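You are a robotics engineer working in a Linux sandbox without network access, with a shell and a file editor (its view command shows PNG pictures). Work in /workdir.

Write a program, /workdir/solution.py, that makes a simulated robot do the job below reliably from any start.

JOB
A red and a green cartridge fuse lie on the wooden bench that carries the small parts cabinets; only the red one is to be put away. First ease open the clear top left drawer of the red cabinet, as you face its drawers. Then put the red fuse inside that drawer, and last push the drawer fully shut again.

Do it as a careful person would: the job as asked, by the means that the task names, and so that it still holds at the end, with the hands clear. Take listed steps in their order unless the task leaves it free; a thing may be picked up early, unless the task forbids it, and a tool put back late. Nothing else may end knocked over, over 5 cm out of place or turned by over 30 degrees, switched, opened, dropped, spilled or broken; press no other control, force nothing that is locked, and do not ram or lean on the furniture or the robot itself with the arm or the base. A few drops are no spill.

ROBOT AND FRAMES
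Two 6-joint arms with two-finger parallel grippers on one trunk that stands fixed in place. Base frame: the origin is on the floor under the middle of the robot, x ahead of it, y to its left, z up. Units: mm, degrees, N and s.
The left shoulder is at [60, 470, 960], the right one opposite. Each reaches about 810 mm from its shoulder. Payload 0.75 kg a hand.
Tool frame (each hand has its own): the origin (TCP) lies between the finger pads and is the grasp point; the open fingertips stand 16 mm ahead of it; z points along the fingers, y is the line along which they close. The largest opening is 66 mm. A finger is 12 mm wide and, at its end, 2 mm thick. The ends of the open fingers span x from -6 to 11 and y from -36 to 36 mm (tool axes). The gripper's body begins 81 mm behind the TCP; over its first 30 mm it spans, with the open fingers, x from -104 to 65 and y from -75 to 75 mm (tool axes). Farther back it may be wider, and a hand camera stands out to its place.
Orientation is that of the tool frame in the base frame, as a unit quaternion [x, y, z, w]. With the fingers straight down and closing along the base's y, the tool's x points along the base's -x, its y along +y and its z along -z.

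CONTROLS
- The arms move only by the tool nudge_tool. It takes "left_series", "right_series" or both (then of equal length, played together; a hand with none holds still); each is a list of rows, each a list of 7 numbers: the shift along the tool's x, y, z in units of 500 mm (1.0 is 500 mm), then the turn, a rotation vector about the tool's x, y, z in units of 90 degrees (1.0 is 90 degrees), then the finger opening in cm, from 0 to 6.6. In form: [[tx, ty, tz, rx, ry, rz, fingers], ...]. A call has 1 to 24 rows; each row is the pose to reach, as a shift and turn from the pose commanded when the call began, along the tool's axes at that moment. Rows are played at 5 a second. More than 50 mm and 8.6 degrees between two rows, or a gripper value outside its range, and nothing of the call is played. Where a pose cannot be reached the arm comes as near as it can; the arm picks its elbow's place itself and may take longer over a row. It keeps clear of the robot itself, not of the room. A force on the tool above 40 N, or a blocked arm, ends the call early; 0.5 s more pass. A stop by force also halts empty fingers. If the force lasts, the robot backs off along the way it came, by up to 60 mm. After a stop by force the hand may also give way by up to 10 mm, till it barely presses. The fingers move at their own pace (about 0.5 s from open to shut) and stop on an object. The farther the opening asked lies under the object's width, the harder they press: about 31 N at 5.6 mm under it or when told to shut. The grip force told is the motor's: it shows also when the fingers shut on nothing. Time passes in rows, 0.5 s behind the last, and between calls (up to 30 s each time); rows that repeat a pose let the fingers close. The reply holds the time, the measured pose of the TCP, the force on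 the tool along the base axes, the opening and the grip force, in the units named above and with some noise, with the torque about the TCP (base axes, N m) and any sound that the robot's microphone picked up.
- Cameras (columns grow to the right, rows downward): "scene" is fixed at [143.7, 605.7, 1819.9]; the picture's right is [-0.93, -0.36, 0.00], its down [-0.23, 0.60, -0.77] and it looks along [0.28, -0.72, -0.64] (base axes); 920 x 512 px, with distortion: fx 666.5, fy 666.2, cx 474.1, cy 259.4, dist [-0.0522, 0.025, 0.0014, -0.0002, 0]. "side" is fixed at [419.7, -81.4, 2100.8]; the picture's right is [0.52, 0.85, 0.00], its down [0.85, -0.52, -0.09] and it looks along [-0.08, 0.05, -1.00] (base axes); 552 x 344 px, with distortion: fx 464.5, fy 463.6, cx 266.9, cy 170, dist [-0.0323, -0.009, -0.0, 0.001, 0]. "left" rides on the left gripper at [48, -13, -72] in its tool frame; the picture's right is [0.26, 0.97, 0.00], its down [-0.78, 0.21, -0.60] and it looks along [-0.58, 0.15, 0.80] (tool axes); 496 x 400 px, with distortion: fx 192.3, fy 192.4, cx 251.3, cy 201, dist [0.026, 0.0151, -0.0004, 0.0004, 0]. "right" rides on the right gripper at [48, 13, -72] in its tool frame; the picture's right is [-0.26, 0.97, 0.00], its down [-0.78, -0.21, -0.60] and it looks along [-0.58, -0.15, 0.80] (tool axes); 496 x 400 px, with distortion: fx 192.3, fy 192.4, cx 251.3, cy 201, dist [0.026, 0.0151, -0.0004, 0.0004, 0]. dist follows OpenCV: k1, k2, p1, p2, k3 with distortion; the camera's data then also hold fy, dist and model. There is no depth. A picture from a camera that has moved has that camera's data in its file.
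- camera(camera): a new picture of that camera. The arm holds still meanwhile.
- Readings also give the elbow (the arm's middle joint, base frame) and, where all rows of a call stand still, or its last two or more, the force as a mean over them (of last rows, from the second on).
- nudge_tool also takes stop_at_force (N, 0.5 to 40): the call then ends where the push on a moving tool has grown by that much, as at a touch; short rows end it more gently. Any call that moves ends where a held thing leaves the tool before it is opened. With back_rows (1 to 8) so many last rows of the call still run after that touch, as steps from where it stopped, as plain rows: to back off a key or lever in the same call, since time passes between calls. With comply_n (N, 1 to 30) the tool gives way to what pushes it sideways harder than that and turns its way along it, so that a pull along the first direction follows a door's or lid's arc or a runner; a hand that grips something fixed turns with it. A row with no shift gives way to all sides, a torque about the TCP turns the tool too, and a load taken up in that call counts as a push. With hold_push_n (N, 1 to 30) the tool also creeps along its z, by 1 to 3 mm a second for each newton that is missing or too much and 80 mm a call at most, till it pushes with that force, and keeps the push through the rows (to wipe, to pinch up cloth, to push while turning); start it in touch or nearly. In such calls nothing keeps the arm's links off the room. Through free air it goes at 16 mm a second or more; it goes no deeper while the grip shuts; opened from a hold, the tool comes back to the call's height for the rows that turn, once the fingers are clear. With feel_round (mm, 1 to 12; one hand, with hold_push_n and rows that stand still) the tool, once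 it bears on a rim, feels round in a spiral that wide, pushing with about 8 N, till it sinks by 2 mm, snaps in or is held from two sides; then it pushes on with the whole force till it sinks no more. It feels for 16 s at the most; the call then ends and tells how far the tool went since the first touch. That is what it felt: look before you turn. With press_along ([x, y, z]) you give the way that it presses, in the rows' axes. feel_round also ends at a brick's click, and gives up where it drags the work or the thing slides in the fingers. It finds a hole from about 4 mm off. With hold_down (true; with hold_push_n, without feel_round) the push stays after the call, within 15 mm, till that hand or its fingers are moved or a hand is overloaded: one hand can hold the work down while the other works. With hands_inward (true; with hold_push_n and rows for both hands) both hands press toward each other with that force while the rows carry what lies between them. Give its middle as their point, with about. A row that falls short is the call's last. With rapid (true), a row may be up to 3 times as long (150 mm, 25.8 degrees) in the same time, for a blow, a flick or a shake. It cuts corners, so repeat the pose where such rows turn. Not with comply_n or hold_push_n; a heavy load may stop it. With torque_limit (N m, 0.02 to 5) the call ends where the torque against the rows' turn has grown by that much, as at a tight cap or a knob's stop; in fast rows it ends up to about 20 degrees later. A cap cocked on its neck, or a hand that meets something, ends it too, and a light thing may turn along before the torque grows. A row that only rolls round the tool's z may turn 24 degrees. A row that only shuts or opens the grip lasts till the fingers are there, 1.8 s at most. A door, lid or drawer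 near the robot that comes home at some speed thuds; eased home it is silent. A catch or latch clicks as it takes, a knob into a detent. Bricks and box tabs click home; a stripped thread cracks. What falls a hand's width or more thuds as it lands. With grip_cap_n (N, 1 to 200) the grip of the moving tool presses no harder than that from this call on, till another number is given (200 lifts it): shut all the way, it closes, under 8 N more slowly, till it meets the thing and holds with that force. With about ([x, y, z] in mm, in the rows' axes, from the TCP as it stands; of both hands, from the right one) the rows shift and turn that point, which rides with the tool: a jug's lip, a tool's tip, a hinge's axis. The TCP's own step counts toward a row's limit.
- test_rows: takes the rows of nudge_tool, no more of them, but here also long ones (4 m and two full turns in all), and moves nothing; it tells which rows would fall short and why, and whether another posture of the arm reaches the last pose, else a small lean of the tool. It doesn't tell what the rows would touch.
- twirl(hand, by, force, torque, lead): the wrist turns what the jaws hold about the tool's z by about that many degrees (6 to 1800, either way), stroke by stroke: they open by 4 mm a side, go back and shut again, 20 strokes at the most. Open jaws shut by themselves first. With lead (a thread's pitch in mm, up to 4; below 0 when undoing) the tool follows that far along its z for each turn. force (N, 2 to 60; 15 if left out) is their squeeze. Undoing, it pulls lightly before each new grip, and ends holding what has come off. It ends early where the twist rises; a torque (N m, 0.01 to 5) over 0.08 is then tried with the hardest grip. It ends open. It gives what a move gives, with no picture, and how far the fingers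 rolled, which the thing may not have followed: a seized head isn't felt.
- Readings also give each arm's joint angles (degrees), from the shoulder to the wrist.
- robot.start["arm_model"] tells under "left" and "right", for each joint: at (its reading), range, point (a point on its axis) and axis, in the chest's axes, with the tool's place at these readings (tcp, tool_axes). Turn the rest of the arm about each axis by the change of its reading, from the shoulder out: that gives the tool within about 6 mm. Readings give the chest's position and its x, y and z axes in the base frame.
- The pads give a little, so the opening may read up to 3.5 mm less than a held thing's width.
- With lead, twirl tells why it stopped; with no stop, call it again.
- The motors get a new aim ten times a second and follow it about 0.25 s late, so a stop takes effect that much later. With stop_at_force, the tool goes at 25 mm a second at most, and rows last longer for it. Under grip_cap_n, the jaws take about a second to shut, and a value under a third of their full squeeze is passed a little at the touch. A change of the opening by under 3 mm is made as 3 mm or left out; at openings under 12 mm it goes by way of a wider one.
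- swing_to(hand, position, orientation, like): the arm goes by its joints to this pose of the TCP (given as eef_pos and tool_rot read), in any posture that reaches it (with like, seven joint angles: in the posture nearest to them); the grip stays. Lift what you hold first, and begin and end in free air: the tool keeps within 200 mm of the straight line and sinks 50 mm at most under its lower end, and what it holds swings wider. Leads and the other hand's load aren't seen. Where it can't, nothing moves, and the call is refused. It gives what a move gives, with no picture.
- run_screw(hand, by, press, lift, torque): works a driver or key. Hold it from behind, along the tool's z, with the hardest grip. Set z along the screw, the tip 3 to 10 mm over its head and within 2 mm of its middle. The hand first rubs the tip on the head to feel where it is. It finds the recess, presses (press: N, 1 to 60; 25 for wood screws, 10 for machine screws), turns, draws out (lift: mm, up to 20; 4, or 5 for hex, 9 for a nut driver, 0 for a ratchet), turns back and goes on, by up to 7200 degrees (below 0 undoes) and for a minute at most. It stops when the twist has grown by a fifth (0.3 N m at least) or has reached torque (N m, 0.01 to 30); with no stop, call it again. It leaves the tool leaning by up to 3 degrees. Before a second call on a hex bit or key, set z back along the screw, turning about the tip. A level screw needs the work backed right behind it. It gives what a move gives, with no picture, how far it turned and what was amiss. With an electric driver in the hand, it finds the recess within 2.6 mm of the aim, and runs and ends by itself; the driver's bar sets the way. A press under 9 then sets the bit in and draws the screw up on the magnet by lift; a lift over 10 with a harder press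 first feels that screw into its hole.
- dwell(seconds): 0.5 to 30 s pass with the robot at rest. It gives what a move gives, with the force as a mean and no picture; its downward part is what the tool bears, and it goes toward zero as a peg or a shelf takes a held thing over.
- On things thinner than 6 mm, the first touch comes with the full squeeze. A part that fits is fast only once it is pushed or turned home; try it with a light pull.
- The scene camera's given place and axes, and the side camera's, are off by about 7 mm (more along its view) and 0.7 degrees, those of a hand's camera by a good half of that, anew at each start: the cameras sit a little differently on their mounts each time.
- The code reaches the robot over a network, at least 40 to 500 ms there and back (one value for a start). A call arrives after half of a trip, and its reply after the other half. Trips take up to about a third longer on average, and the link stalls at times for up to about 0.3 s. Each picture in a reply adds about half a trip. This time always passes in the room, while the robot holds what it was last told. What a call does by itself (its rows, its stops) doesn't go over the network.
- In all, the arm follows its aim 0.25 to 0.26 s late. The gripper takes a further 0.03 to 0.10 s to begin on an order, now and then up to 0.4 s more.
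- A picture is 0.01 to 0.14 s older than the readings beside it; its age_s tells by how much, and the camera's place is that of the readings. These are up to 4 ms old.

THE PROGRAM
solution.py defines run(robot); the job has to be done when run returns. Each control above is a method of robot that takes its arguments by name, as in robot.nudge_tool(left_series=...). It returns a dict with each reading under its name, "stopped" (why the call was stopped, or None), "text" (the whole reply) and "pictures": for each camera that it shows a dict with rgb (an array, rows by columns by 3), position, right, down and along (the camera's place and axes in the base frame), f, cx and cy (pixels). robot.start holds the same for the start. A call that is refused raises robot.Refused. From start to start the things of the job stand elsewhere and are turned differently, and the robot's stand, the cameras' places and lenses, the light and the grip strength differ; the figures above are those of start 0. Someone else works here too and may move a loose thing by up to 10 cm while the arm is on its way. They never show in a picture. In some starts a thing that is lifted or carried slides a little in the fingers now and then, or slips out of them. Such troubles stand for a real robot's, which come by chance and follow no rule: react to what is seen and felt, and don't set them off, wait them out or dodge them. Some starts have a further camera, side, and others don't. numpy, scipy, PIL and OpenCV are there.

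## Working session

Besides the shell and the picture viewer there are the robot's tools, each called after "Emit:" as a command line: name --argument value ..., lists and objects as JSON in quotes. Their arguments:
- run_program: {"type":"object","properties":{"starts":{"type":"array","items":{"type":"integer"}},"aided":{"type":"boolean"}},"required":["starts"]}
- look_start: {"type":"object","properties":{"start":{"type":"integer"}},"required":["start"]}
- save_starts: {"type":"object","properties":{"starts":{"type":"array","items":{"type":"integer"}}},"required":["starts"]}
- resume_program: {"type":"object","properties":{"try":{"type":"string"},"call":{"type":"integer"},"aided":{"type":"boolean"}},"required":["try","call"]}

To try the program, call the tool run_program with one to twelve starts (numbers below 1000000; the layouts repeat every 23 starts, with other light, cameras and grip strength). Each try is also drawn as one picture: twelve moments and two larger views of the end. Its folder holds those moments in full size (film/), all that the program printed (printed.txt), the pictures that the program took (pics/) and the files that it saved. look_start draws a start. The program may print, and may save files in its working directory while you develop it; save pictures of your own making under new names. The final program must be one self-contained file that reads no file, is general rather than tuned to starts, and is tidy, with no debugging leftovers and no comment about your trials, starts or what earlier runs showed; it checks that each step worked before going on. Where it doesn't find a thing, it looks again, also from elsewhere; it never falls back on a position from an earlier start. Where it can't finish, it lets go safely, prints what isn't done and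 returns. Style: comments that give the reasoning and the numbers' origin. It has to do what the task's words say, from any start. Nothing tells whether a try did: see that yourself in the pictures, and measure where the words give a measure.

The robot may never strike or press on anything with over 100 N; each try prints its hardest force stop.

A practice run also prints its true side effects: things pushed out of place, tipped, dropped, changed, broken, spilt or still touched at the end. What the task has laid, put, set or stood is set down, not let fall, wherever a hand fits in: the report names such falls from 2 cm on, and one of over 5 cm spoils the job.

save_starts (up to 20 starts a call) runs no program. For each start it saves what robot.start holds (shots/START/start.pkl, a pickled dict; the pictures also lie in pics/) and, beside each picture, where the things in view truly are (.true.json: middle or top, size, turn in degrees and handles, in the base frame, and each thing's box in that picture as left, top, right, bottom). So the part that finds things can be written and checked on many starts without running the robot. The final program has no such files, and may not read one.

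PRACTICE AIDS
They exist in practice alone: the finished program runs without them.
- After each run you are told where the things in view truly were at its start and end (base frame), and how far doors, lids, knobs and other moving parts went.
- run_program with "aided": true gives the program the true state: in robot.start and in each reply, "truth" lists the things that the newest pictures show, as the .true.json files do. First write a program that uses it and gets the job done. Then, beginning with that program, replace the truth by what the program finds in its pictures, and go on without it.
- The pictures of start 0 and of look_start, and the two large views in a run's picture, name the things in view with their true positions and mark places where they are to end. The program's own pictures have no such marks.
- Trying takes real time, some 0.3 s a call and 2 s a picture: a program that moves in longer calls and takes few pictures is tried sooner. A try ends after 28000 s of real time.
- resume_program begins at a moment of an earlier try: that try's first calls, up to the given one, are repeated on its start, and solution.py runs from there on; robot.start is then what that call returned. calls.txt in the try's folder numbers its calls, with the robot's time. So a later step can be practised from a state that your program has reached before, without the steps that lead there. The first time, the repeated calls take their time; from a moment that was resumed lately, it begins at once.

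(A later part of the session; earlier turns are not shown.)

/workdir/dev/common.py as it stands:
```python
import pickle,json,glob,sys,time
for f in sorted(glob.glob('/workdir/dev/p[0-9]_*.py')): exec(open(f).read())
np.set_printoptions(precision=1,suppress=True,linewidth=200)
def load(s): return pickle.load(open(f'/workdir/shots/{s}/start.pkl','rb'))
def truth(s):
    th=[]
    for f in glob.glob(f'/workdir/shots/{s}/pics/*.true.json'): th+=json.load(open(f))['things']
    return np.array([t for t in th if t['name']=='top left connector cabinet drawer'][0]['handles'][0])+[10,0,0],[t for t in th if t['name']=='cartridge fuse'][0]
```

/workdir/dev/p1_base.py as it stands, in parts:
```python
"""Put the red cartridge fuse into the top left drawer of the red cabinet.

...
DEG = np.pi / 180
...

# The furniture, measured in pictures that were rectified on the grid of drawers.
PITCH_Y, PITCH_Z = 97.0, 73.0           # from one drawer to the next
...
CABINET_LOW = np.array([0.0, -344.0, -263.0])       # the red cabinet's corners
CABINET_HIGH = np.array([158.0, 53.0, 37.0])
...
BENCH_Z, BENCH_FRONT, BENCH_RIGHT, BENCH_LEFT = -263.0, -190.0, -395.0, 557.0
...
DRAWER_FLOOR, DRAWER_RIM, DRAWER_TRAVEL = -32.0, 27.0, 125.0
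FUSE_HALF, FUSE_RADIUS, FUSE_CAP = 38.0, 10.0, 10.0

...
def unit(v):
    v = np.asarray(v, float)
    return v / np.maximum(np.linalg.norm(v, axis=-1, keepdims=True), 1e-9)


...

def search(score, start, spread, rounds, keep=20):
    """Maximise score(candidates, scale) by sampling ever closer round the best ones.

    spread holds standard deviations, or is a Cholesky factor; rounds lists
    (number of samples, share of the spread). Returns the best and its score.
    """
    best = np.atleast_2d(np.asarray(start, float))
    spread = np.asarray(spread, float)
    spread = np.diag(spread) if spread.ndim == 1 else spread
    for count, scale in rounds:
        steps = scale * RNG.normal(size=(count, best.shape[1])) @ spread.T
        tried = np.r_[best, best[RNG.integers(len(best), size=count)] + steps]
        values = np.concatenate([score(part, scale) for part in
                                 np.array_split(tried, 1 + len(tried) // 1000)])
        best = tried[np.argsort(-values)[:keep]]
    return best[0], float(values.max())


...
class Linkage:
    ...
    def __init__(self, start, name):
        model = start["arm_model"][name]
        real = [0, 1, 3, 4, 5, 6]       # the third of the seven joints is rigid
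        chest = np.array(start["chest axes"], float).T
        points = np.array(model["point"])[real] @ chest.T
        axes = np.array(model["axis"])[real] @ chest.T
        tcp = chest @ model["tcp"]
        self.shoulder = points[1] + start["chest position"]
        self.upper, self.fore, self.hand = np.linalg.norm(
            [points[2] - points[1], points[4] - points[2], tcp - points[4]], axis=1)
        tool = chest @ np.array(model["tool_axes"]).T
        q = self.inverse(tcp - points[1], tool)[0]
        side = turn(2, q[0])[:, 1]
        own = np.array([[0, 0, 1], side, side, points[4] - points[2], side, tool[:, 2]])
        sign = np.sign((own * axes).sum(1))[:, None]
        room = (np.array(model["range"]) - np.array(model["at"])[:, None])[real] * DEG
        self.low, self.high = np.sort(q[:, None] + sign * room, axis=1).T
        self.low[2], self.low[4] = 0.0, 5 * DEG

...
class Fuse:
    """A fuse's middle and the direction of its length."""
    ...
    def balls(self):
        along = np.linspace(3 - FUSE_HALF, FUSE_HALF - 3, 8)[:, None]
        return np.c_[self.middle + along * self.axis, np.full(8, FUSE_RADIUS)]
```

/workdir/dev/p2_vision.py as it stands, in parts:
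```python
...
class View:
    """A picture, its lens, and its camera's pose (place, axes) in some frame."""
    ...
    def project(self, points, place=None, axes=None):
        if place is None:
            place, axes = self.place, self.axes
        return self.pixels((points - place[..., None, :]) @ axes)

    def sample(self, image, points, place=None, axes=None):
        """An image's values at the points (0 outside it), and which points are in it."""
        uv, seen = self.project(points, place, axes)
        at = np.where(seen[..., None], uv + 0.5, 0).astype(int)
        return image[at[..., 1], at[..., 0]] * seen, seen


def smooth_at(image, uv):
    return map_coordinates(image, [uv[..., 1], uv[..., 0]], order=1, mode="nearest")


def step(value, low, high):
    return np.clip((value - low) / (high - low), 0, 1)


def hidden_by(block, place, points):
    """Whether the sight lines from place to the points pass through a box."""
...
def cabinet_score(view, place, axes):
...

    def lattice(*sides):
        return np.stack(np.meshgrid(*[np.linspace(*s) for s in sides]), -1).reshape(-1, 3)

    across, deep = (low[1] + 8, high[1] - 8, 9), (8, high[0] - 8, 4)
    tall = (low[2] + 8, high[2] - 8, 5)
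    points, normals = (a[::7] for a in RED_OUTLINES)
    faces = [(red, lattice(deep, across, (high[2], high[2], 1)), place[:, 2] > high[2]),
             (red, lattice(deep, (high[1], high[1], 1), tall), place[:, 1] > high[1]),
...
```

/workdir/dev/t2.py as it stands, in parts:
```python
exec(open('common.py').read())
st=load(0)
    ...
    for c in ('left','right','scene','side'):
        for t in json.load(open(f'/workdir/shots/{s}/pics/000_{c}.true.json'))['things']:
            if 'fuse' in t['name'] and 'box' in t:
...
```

View /workdir/v/a.png

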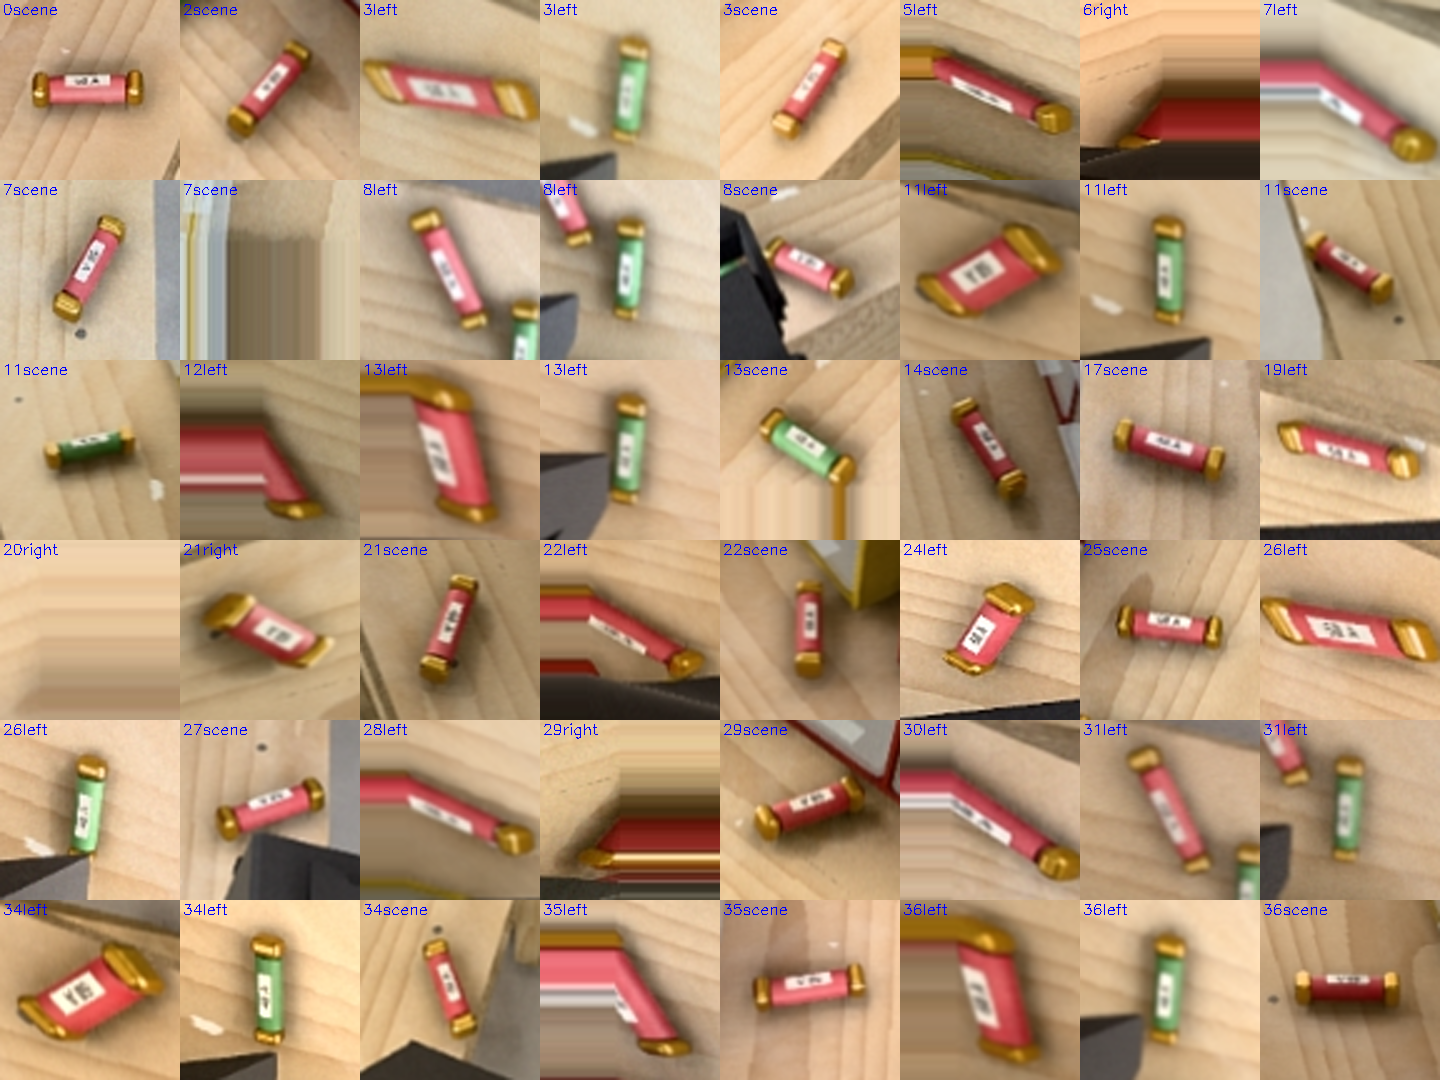

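```bash
cd /workdir/dev; python - <<'E'
s=open('p1_base.py').read()
s=s.replace("FUSE_HALF, FUSE_RADIUS, FUSE_CAP = 38.0, 10.0, 10.0","FUSE_HALF, FUSE_RADIUS = 38.0, 10.0     # over the brass caps\nBODY_HALF, BODY_RADIUS = 28.0, 9.0      # the coloured part between them")
s=s.replace('''def search(score''','''def lattice(*sides):
    """All points of a regular grid; each side is (first, last, count)."""
    grids = np.meshgrid(*[np.linspace(*side) for side in sides])
    return np.stack(grids, -1).reshape(-1, len(sides))


def search(score''')
open('p1_base.py','w').write(s)
s=open('p2_vision.py').read()
s=s.replace('''
    def lattice(*sides):
        return np.stack(np.meshgrid(*[np.linspace(*s) for s in sides]), -1).reshape(-1, 3)

''','')
s=s.rstrip()+'''


def fuse_axes(states):
    """The direction of a fuse whose state is (x, y, z, yaw, pitch)."""
    yaw, pitch = states[..., 3], states[..., 4]
    return np.stack([np.cos(pitch) * np.cos(yaw), np.cos(pitch) * np.sin(yaw), np.sin(pitch)], -1)


def fit_fuse(view, paint, seeds, sigma, place=None, axes=None):
    """Fit a fuse's coloured body; returns the Fuse, or None where no fuse fits.

    paint tells from 0 to 1 how much each pixel has the body's colour. seeds are first
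    guesses of the state; sigma says how far from their mean it may well lie.
    """
    if place is None:
        place, axes = view.place, view.axes
    brass = step(view.yellow, 0.25, 0.45)
    along, ends, across = np.linspace(-23, 23, 6), (-1, 1), (-5, 0, 5)

    def score(states, scale):
        middle, axis = states[:, None, :3], fuse_axes(states)[:, None]
        side = unit(np.cross(axis, middle - place))
        toward = np.cross(axis, side)
        # The outline is probed just inside and just outside: 1 px, or more at first.
        margin = min(np.linalg.norm(states[0, :3] - place) / view.focus[0] + 3 * scale, 4.5)

        def mean_on(image, spots):
            s, t = np.array(spots, float).T[..., None]
            rise = np.sqrt(np.maximum(BODY_RADIUS ** 2 - t * t, 0))
            uv, seen = view.project(middle + s * axis + t * side + rise * toward, place, axes)
            return (smooth_at(image, uv) * seen).mean(1)

        inside, outside = (mean_on(paint, [(s, e * (BODY_RADIUS + m)) for s in along for e in ends]
                                   + [(e * (BODY_HALF + m), t) for t in across for e in ends])
                           for m in (-margin, margin))
        caps = mean_on(brass, [(e * (BODY_HALF + 5), t) for t in across for e in ends])
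        unlikely = (((states - seeds.mean(0)) / sigma) ** 2).sum(1)
        return inside - outside + 0.2 * caps - 0.02 * unlikely

    spread = np.minimum(sigma, [7, 7, 7, 12 * DEG, 12 * DEG])
    state, value = search(score, seeds, spread,
                          ((0, 1.0), (1200, 1.0), (800, 0.4), (600, 0.15), (400, 0.06)))
    LAST.append(value)
    return Fuse(state[:3], fuse_axes(state)) if value > 0.55 else None


LAST = []


def paint_of(view, colour):
    """The ramps lie halfway between the wood's value and the fuse's."""
    return step(view.red, 0.12, 0.42) if colour == "red" else step(view.green, -0.02, 0.15)


def find_lying(view, colour, xs, ys, floor):
    """A fuse that lies level on a floor, with its middle in the ranges xs and ys."""
    paint = paint_of(view, colour)
    spots = lattice(*[(a, b, int((b - a) / 5) + 1) for a, b in (xs, ys)],
                    (floor + FUSE_RADIUS, floor + FUSE_RADIUS, 1))
    spots = spots[view.sample(paint, spots)[0] > 0.5]
    if floor < DRAWER_FLOOR:
        spots = spots[~hidden_by((CABINET_LOW - 5, CABINET_HIGH + 5), view.place, spots)[0]]
    if len(spots) < 5:
        return None
    seeds = np.array([[*spot, yaw, 0] for spot in spots[::1 + len(spots) // 500]
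                      for yaw in np.arange(8) * np.pi / 8])
    return fit_fuse(view, paint, seeds, np.array([1e4, 1e4, 6, 1e4, 0.5 * DEG]))


def find_on_bench(view, colour):
    return find_lying(view, colour, (BENCH_FRONT - 20, -10), (BENCH_RIGHT, BENCH_LEFT), BENCH_Z)
'''
open('p2_vision.py','w').write(s+'\n\n')
E
cat > t3.py <<'E'
exec(open('common.py').read())
np.set_printoptions(precision=0)
for s in range(40):
    st=load(s); O,f=truth(s); out=[]; t0=time.time()
    g=[t for c in ('left','side','scene') for t in json.load(open(f'/workdir/shots/{s}/pics/000_{c}.true.json'))['things'] if 'fuse' in t['name'] and t['name']!='cartridge fuse']
    for c in ('scene','side','left','right'):
        v=View(st['pictures'][c]); v.place=v.place-O
        for col,tr in (('red',f),('green',g[0] if g else None)):
            LAST.clear(); r=find_on_bench(v,col)
            if r is None: out.append('%s-%s'%(c[:2]+col[0],'%.2f'%LAST[0] if LAST else '')); continue
            out.append('%s %.2f %s %d'%(c[:2]+col[0],LAST[0],r.middle+O-tr['centre'] if tr else '?',(r.yaw/DEG-tr['yaw']+90)%180-90 if tr else 0))
    print(s,' | '.join(out),'%.1f'%(time.time()-t0))
print(repr(st['pictures']['right']['position'].tolist()),st['pictures']['right']['right'].tolist())
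E
python t3.py
```

```text
0 scr 0.71 [-2. 13. -2.] -1 | scg- | sir 0.63 [-5.  5. -1.] 0 | sig 0.62 ? 0 | ler- | leg 0.99 ? 0 | rir-0.49 | rig- 0.1
1 scr 0.64 [  8. -14.  -1.] -2 | scg 0.65 ? 0 | sir 0.55 [  6. -15.  -1.] 0 | sig 0.67 ? 0 | ler-0.31 | leg- | rir- | rig- 0.1
2 scr 0.88 [ 2. 17. -3.] 0 | scg 0.80 ? 0 | sir-0.45 | sig 0.82 ? 0 | ler- | leg 0.75 ? 0 | rir- | rig- 0.1
3 scr 0.55 [ 4. 11. -2.] 0 | scg- | sir-0.48 | sig 0.60 ? 0 | ler 0.72 [-15.  19.  -0.] -4 | leg 0.77 ? 0 | rir- | rig- 0.1
4 scr 0.64 [ 2. 25. -1.] 0 | scg- | sir-0.45 | sig 0.73 ? 0 | ler- | leg 1.05 ? 0 | rir- | rig- 0.1
5 scr 0.55 [-7. 17. -1.] -3 | scg 0.68 ? 0 | sir 0.70 [ 5.  1. -2.] 0 | sig 0.73 ? 0 | ler 0.65 [-36.  37.  -1.] -3 | leg 0.76 ? 0 | rir- | rig- 0.1
6 scr 0.74 [ 2.  0. -1.] -1 | scg 0.80 ? 0 | sir 0.60 [-2.  6. -1.] -1 | sig 0.62 ? 0 | ler- | leg-0.44 | rir-0.36 | rig- 0.1
7 scr 0.75 [0. 5. 0.] 0 | scg- | sir-0.53 | sig 0.83 ? 0 | ler-0.55 | leg- | rir-0.25 | rig- 0.1
8 scr 0.61 [ 6. -5. -2.] 0 | scg-0.34 | sir-0.50 | sig 0.80 ? 0 | ler 0.58 [ 1. 11. -4.] 4 | leg 0.76 ? 0 | rir- | rig- 0.1
9 scr 0.63 [  8. -24.  -0.] -3 | scg 0.73 ? 0 | sir-0.52 | sig 0.61 ? 0 | ler- | leg 0.87 ? 0 | rir- | rig- 0.1
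10 scr 0.69 [ 5. 14. -1.] 3 | scg 0.79 ? 0 | sir-0.54 | sig 0.62 ? 0 | ler- | leg 0.92 ? 0 | rir-0.37 | rig- 0.1
11 scr 0.64 [ 13. -14.  -2.] 0 | scg 0.59 ? 0 | sir 0.61 [9. 3. 0.] 1 | sig 0.59 ? 0 | ler 0.85 [-2.  9. -5.] 0 | leg 0.71 ? 0 | rir- | rig- 0.1
12 scr 0.73 [ 1. 13. -3.] 4 | scg 0.75 ? 0 | sir-0.51 | sig 0.73 ? 0 | ler 0.57 [-8. 67. -3.] -34 | leg 0.96 ? 0 | rir- | rig- 0.1
13 scr-0.29 | scg 0.77 ? 0 | sir 0.57 [ 4. -3. -0.] 0 | sig 0.70 ? 0 | ler 0.96 [ -4. -38.   1.] 0 | leg 0.80 ? 0 | rir-0.25 | rig- 0.1
14 scr 0.72 [-16.  -5.  -3.] 0 | scg 0.67 ? 0 | sir 0.69 [  1. -10.  -2.] 0 | sig 0.55 ? 0 | ler- | leg 0.84 ? 0 | rir- | rig- 0.1
15 scr 0.69 [ 5. -1. -4.] 2 | scg 0.83 ? 0 | sir 0.57 [-2. -2. -3.] -1 | sig 0.95 ? 0 | ler- | leg 0.92 ? 0 | rir- | rig- 0.1
16 scr 0.62 [16.  2. -1.] 0 | scg 0.61 ? 0 | sir-0.54 | sig 0.64 ? 0 | ler- | leg-0.42 | rir- | rig- 0.1
17 scr 0.70 [-16. -14.  -0.] 1 | scg 0.64 ? 0 | sir-0.50 | sig 0.80 ? 0 | ler- | leg-0.55 | rir-0.50 | rig- 0.1
18 scr 0.62 [-4.  4. -2.] 3 | scg 0.75 ? 0 | sir 0.60 [10. -7. -4.] 0 | sig 0.94 ? 0 | ler- | leg 1.09 ? 0 | rir-0.40 | rig-0.19 0.1
19 scr-0.46 | scg 0.59 ? 0 | sir 0.59 [-0. -6. -2.] 0 | sig 0.64 ? 0 | ler 0.68 [-11.   6.  -4.] 1 | leg 0.70 ? 0 | rir- | rig- 0.1
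20 scr 0.80 [ 1.  6. -1.] 5 | scg 0.83 ? 0 | sir 0.67 [-0.  8. -1.] 2 | sig 0.84 ? 0 | ler- | leg- | rir-0.43 | rig- 0.1
21 scr 0.82 [ 3.  8. -2.] 0 | scg 0.75 ? 0 | sir 0.58 [  5. -12.  -2.] 0 | sig 0.65 ? 0 | ler- | leg- | rir 0.75 [ 0.  9. -3.] 4 | rig- 0.1
22 scr 0.70 [3. 6. 2.] 0 | scg 0.65 ? 0 | sir 0.73 [-12.  -1.  -1.] 0 | sig 0.57 ? 0 | ler 0.70 [-9. 34. -1.] 0 | leg 0.83 ? 0 | rir-0.45 | rig- 0.2
23 scr 0.56 [21. -6. -2.] 2 | scg 0.89 ? 0 | sir-0.52 | sig 0.79 ? 0 | ler- | leg 1.00 ? 0 | rir-0.46 | rig- 0.2
24 scr 0.67 [-13.   2.  -0.] 1 | scg-0.46 | sir 0.63 [-6.  4.  1.] -1 | sig 0.59 ? 0 | ler 0.93 [ 20. -14.  -0.] 0 | leg 0.62 ? 0 | rir- | rig- 0.1
25 scr 0.78 [-10. -10.  -2.] -2 | scg 0.83 ? 0 | sir-0.49 | sig 0.80 ? 0 | ler-0.50 | leg 0.74 ? 0 | rir- | rig- 0.1
26 scr 0.61 [18. -6.  0.] 1 | scg 0.89 ? 0 | sir-0.53 | sig 0.56 ? 0 | ler 0.83 [-26.  23.   1.] -3 | leg 0.67 ? 0 | rir- | rig- 0.1
27 scr 0.80 [-6. -4. -4.] 2 | scg- | sir 0.75 [-0.  3.  0.] 0 | sig 0.78 ? 0 | ler- | leg 0.99 ? 0 | rir- | rig- 0.1
28 scr 0.66 [3. 5. 1.] 1 | scg 0.81 ? 0 | sir 0.61 [-6.  4. -3.] 0 | sig 0.71 ? 0 | ler 0.60 [-43.  32.  -0.] -2 | leg 0.71 ? 0 | rir- | rig- 0.1
29 scr 0.77 [-2.  2. -2.] 1 | scg 0.68 ? 0 | sir-0.48 | sig-0.51 | ler- | leg-0.42 | rir-0.35 | rig- 0.1
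30 scr 0.75 [ 1. -2. -3.] 0 | scg-0.52 | sir-0.55 | sig 0.82 ? 0 | ler 0.60 [-26.   3.  -0.] -1 | leg- | rir-0.53 | rig- 0.1
31 scr 0.56 [22.  8.  0.] 0 | scg 0.97 ? 0 | sir 0.56 [-3.  1. -1.] 0 | sig 0.67 ? 0 | ler 0.67 [-3.  6. -2.] 3 | leg 0.65 ? 0 | rir- | rig- 0.1
32 scr 0.59 [-18. -22.  -0.] -1 | scg-0.55 | sir 0.55 [-5.  6. -0.] 0 | sig 0.74 ? 0 | ler 0.69 [122.  96.  -1.] -38 | leg 0.75 ? 0 | rir- | rig- 0.1
33 scr 0.60 [ -1. -17.   1.] 1 | scg 0.76 ? 0 | sir-0.48 | sig 0.77 ? 0 | ler- | leg 0.97 ? 0 | rir-0.36 | rig- 0.1
34 scr 0.81 [ 11. -13.  -3.] -1 | scg- | sir-0.52 | sig 0.90 ? 0 | ler 0.87 [-1.  2. -6.] 0 | leg 0.73 ? 0 | rir- | rig- 0.2
35 scr 0.68 [-0.  6. -2.] 0 | scg 0.65 ? 0 | sir 0.72 [ 3. 10. -2.] -1 | sig 0.83 ? 0 | ler 0.68 [-10.  70.  -6.] -24 | leg 0.74 ? 0 | rir-0.38 | rig- 0.2
36 scr 0.66 [  4. -17.  -4.] 0 | scg-0.49 | sir 0.66 [-6.  1. -4.] 0 | sig 0.57 ? 0 | ler 0.98 [  4. -44.   2.] 1 | leg 0.89 ? 0 | rir-0.44 | rig- 0.2
37 scr 0.76 [-29.   8.   0.] 0 | scg 0.72 ? 0 | sir 0.68 [-16.  15.  -3.] 0 | sig-0.48 | ler- | leg 0.90 ? 0 | rir- | rig- 0.1
38 scr 0.61 [-10. -16.  -3.] 1 | scg 0.65 ? 0 | sir 0.59 [-8. -0. -1.] -1 | sig 0.72 ? 0 | ler- | leg 0.98 ? 0 | rir- | rig- 0.1
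39 scr 0.69 [-4.  9. -2.] 0 | scg 0.59 ? 0 | sir-0.50 | sig 0.64 ? 0 | ler- | leg-0.49 | rir- | rig- 0.1
[251.9, -457.8, 1230.2] [0.2557, 0.9667, -0.0009]
```

```bash
cd /workdir/dev; python - <<'E'
s=open('p2_vision.py').read()
a=s.index("    brass = step(view.yellow"); b=s.index("LAST = []")
s=s[:a]+'''    brass = step(view.yellow, 0.25, 0.45)
    # The white label covers the middle 28 mm, so the colour is sought beside it.
    along, ends, across = (-24, -20, -16, 16, 20, 24), (-1, 1), (-5, 0, 5)

    def score(states, scale):
        middle, axis = states[:, None, :3], fuse_axes(states)[:, None]
        side = unit(np.cross(axis, middle - place))
        toward = np.cross(axis, side)
        # The outline is probed just inside and just outside: 1.2 px, or more at first.
        pixel = np.linalg.norm(states[0, :3] - place) / view.focus[0]
        margin = min(1.2 * pixel + 3 * scale, 4.5)

        def mean_on(image, spots):
            s, t = np.array(spots, float).T[..., None]
            rise = np.sqrt(np.maximum(BODY_RADIUS ** 2 - t * t, 0))
            uv, seen = view.project(middle + s * axis + t * side + rise * toward, place, axes)
            return (smooth_at(image, uv) * seen).mean(1)

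        inside, outside = (mean_on(paint, [(s, e * (BODY_RADIUS + m)) for s in along for e in ends]
                                   + [(e * (BODY_HALF + m), t) for t in across for e in ends])
                           for m in (-margin, margin))
        caps = mean_on(brass, [(e * (BODY_HALF + 5), t) for t in across for e in ends])
        unlikely = (((states - seeds.mean(0)) / sigma) ** 2).sum(1)
        return inside - outside + 0.2 * caps - 0.02 * unlikely

    spread = np.minimum(sigma, [7, 7, 7, 12 * DEG, 12 * DEG])
    state = search(score, seeds, spread,
                   ((0, 1.0), (1200, 1.0), (800, 0.4), (600, 0.15), (400, 0.06)))[0]
    fuse = Fuse(state[:3], fuse_axes(state))
    whole = view.project(fuse.balls()[:, :3], place, axes)[1].all()
    LAST.append(score(state[None], 0.5)[0])
    return fuse if whole and score(state[None], 0.5)[0] > 0.7 else None


'''+s[b:]
open('p2_vision.py','w').write(s)
E
python t3.py | cut -c1-200
```

```text
0 scr 1.01 [ 0. 14. -2.] 0 | scg- | sir 0.88 [-5.  4.  1.] 0 | sig 0.85 ? 0 | ler- | leg 1.15 ? 0 | rir-0.63 | rig- 0.1
1 scr 0.92 [  8. -12.  -4.] -1 | scg 0.92 ? 0 | sir 0.83 [  6. -15.   1.] -1 | sig 0.94 ? 0 | ler-0.44 | leg- | rir- | rig- 0.1
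2 scr 1.12 [ 1. 16. -2.] 0 | scg 1.10 ? 0 | sir 0.74 [ 0.  1. -0.] 0 | sig 0.98 ? 0 | ler- | leg 0.84 ? 0 | rir- | rig- 0.1
3 scr 0.83 [ 6.  7. -4.] 0 | scg- | sir 0.76 [ 1. -3. -0.] 0 | sig 0.85 ? 0 | ler 0.75 [-13.   7.  -5.] -2 | leg 0.98 ? 0 | rir- | rig- 0.1
4 scr 0.92 [ 3. 24. -2.] 1 | scg- | sir-0.68 | sig 0.96 ? 0 | ler- | leg 1.18 ? 0 | rir- | rig- 0.1
5 scr 0.76 [-9. 15.  0.] -3 | scg 0.92 ? 0 | sir 0.94 [ 4.  1. -2.] -1 | sig 0.97 ? 0 | ler-0.79 | leg 1.06 ? 0 | rir- | rig- 0.1
6 scr 0.98 [ 1.  1. -0.] -1 | scg 1.06 ? 0 | sir 0.87 [-1.  6. -3.] 0 | sig 0.93 ? 0 | ler- | leg-0.51 | rir-0.48 | rig- 0.1
7 scr 1.02 [ 1.  5. -0.] 0 | scg- | sir 0.80 [ 3.  9. -2.] -1 | sig 1.01 ? 0 | ler-0.60 | leg- | rir-0.30 | rig- 0.1
8 scr 0.85 [ 7. -4. -0.] 0 | scg-0.49 | sir 0.70 [-1. -3. -0.] 1 | sig 0.96 ? 0 | ler 0.91 [ 3. 12. -5.] 4 | leg 1.02 ? 0 | rir- | rig- 0.1
9 scr 0.85 [  9. -25.  -2.] -3 | scg 1.04 ? 0 | sir 0.75 [-5. -8.  3.] 1 | sig 0.83 ? 0 | ler- | leg 1.09 ? 0 | rir- | rig- 0.1
10 scr 1.00 [ 6. 14. -3.] 3 | scg 1.09 ? 0 | sir 0.78 [-6.  5. -2.] -1 | sig 0.88 ? 0 | ler- | leg 1.15 ? 0 | rir-0.45 | rig- 0.1
11 scr 0.78 [ 12. -13.  -2.] -1 | scg 0.81 ? 0 | sir 0.88 [8. 3. 1.] 0 | sig 0.78 ? 0 | ler 1.03 [-0.  7. -9.] -3 | leg 1.04 ? 0 | rir- | rig- 0.1
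12 scr 0.97 [ 2. 15. -4.] 3 | scg 1.05 ? 0 | sir 0.77 [ 2.  9. -1.] -2 | sig 0.99 ? 0 | ler-0.58 | leg 1.17 ? 0 | rir- | rig- 0.1
13 scr-0.48 | scg 1.06 ? 0 | sir 0.84 [ 4. -3.  0.] 0 | sig 0.93 ? 0 | ler 1.12 [ -4. -37.   2.] 0 | leg 1.04 ? 0 | rir-0.36 | rig- 0.1
14 scr 1.04 [-17.  -3.  -4.] -2 | scg 0.84 ? 0 | sir 0.95 [  1. -10.  -2.] -2 | sig 0.85 ? 0 | ler- | leg 1.05 ? 0 | rir- | rig- 0.1
15 scr 0.99 [ 3.  1. -2.] 2 | scg 1.07 ? 0 | sir 0.85 [-3. -1. -1.] -1 | sig 1.14 ? 0 | ler- | leg 1.12 ? 0 | rir- | rig- 0.1
16 scr 0.81 [15.  1. -0.] 1 | scg 0.79 ? 0 | sir 0.80 [-4. -3.  3.] 0 | sig 0.92 ? 0 | ler- | leg-0.56 | rir- | rig- 0.1
17 scr 1.03 [-18. -12.  -5.] 0 | scg 0.84 ? 0 | sir 0.78 [ 7. -5. -1.] 0 | sig 0.99 ? 0 | ler- | leg-0.59 | rir-0.55 | rig- 0.1
18 scr 0.90 [-5.  4. -2.] 1 | scg 1.06 ? 0 | sir 0.90 [10. -8. -1.] 0 | sig 1.14 ? 0 | ler- | leg 1.19 ? 0 | rir-0.51 | rig-0.23 0.1
19 scr-0.53 | scg 0.73 ? 0 | sir 0.85 [-0. -5.  0.] 0 | sig 0.87 ? 0 | ler 0.94 [ -8.   2. -11.] 0 | leg 0.95 ? 0 | rir- | rig- 0.1
20 scr 1.05 [ 1.  7. -2.] 3 | scg 1.09 ? 0 | sir 0.89 [-1.  8. -2.] 1 | sig 1.04 ? 0 | ler- | leg- | rir-0.53 | rig- 0.1
21 scr 1.03 [ 4.  9. -3.] 0 | scg 1.08 ? 0 | sir 0.87 [  5. -11.  -1.] 0 | sig 0.92 ? 0 | ler- | leg- | rir 0.91 [ 1.  9. -4.] 3 | rig- 0.1
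22 scr 0.87 [ 7. 12. -2.] 0 | scg 0.81 ? 0 | sir 1.00 [-11.  -0.  -1.] 0 | sig 0.78 ? 0 | ler-0.77 | leg 1.11 ? 0 | rir-0.60 | rig- 0.1
23 scr 0.73 [21. -7. -1.] 2 | scg 1.11 ? 0 | sir 0.83 [-3. -3. -0.] 0 | sig 1.03 ? 0 | ler- | leg 1.16 ? 0 | rir-0.57 | rig- 0.1
24 scr 0.92 [-11.   1.  -3.] 0 | scg-0.51 | sir 0.92 [-6.  4. -3.] 0 | sig 0.90 ? 0 | ler 1.06 [ 20. -17.  -1.] -2 | leg-0.64 | rir- | rig- 0.1
25 scr 1.09 [-9. -9. -1.] -1 | scg 1.12 ? 0 | sir 0.81 [-3. 14. -4.] 0 | sig 1.01 ? 0 | ler-0.50 | leg 1.00 ? 0 | rir- | rig- 0.1
26 scr 0.84 [18. -7. -1.] 1 | scg 1.07 ? 0 | sir 0.77 [ 7.  7. -4.] -1 | sig-0.70 | ler 0.82 [-25.  15.  -2.] -1 | leg 0.89 ? 0 | rir- | rig- 0.1
27 scr 1.12 [-7. -3. -2.] 0 | scg- | sir 1.00 [-0.  4.  1.] 0 | sig 0.99 ? 0 | ler- | leg 1.17 ? 0 | rir- | rig- 0.1
28 scr 0.88 [ 5.  8. -3.] 0 | scg 1.09 ? 0 | sir 0.85 [-6.  3. -3.] 0 | sig 0.98 ? 0 | ler-0.57 | leg 1.04 ? 0 | rir- | rig- 0.1
29 scr 1.08 [ 1.  3. -5.] 0 | scg 1.00 ? 0 | sir 0.76 [-2.  2. -2.] -1 | sig-0.67 | ler- | leg-0.46 | rir-0.41 | rig- 0.1
30 scr 1.06 [ 1. -2. -3.] 0 | scg-0.56 | sir 0.81 [ 4.  9. -1.] 0 | sig 1.01 ? 0 | ler-0.60 | leg- | rir-0.63 | rig- 0.1
31 scr 0.81 [26.  8. -3.] 0 | scg 1.07 ? 0 | sir 0.78 [-2.  1. -0.] 2 | sig 0.85 ? 0 | ler 0.98 [-3.  6. -2.] 4 | leg 0.96 ? 0 | rir- | rig- 0.1
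32 scr 0.89 [-19. -19.  -3.] 0 | scg-0.69 | sir 0.82 [-5.  6.  0.] 0 | sig 0.96 ? 0 | ler 0.81 [120.  93.  -3.] -33 | leg 1.02 ? 0 | rir- | rig- 0.1
33 scr 0.79 [ -0. -17.   1.] 1 | scg 1.06 ? 0 | sir 0.71 [ 5.  3. -4.] 0 | sig 0.98 ? 0 | ler- | leg 1.16 ? 0 | rir-0.47 | rig- 0.1
34 scr 1.03 [ 11. -12.  -2.] -2 | scg- | sir 0.82 [ 9. -8. -2.] 0 | sig 1.12 ? 0 | ler 1.06 [-0.  4. -5.] -1 | leg 1.04 ? 0 | rir- | rig- 0.1
35 scr 1.05 [ 0.  6. -1.] 0 | scg 0.88 ? 0 | sir 0.97 [ 3. 10. -2.] 0 | sig 1.09 ? 0 | ler 0.77 [-10.  70.  -7.] -23 | leg 1.07 ? 0 | rir-0.44 | rig- 0.1
36 scr 1.00 [  3. -17.  -4.] 0 | scg-0.65 | sir 0.95 [-6.  0. -2.] 0 | sig 0.82 ? 0 | ler 1.16 [  3. -43.   2.] 0 | leg 1.08 ? 0 | rir-0.49 | rig- 0.1
37 scr 0.85 [-29.   7.  -2.] 0 | scg 0.83 ? 0 | sir 0.95 [-16.  15.  -1.] -2 | sig-0.60 | ler- | leg 1.10 ? 0 | rir- | rig- 0.1
38 scr 0.84 [ -9. -13.  -4.] 3 | scg 0.92 ? 0 | sir 0.86 [-8.  0. -1.] -1 | sig 0.95 ? 0 | ler- | leg 1.14 ? 0 | rir- | rig- 0.1
39 scr 0.98 [-3. 11. -3.] 1 | scg 0.81 ? 0 | sir 0.72 [13.  5. -3.] 0 | sig 0.90 ? 0 | ler- | leg-0.59 | rir- | rig- 0.1
[251.9, -457.8, 1230.2] [0.2557, 0.9667, -0.0009]
```

```bash
cd /workdir/dev; cat > t4.py <<'E'
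exec(open('common.py').read())
T=[]
for s in (32,35):
    st=load(s); O,f=truth(s); v=View(st['pictures']['left']); v.place=v.place-O
    r=find_on_bench(v,'red'); im=np.ascontiguousarray(st['pictures']['left']['rgb'][...,:3])
    print(r.middle,np.array(f['centre'])-O)
    for p in v.project(r.balls()[:,:3])[0]: cv2.circle(im,tuple(int(a) for a in p),1,(0,0,255))
    T.append(cv2.resize(im,None,fx=1.5,fy=1.5))
cv2.imwrite('../v/a.png',np.hstack(T)[...,::-1])
E
python t4.py
```

```text
[  -4.    92.4 -255.9] [-125.   -1. -253.]
[ -87.4  114.9 -255.6] [ -76.   41. -253.]
```

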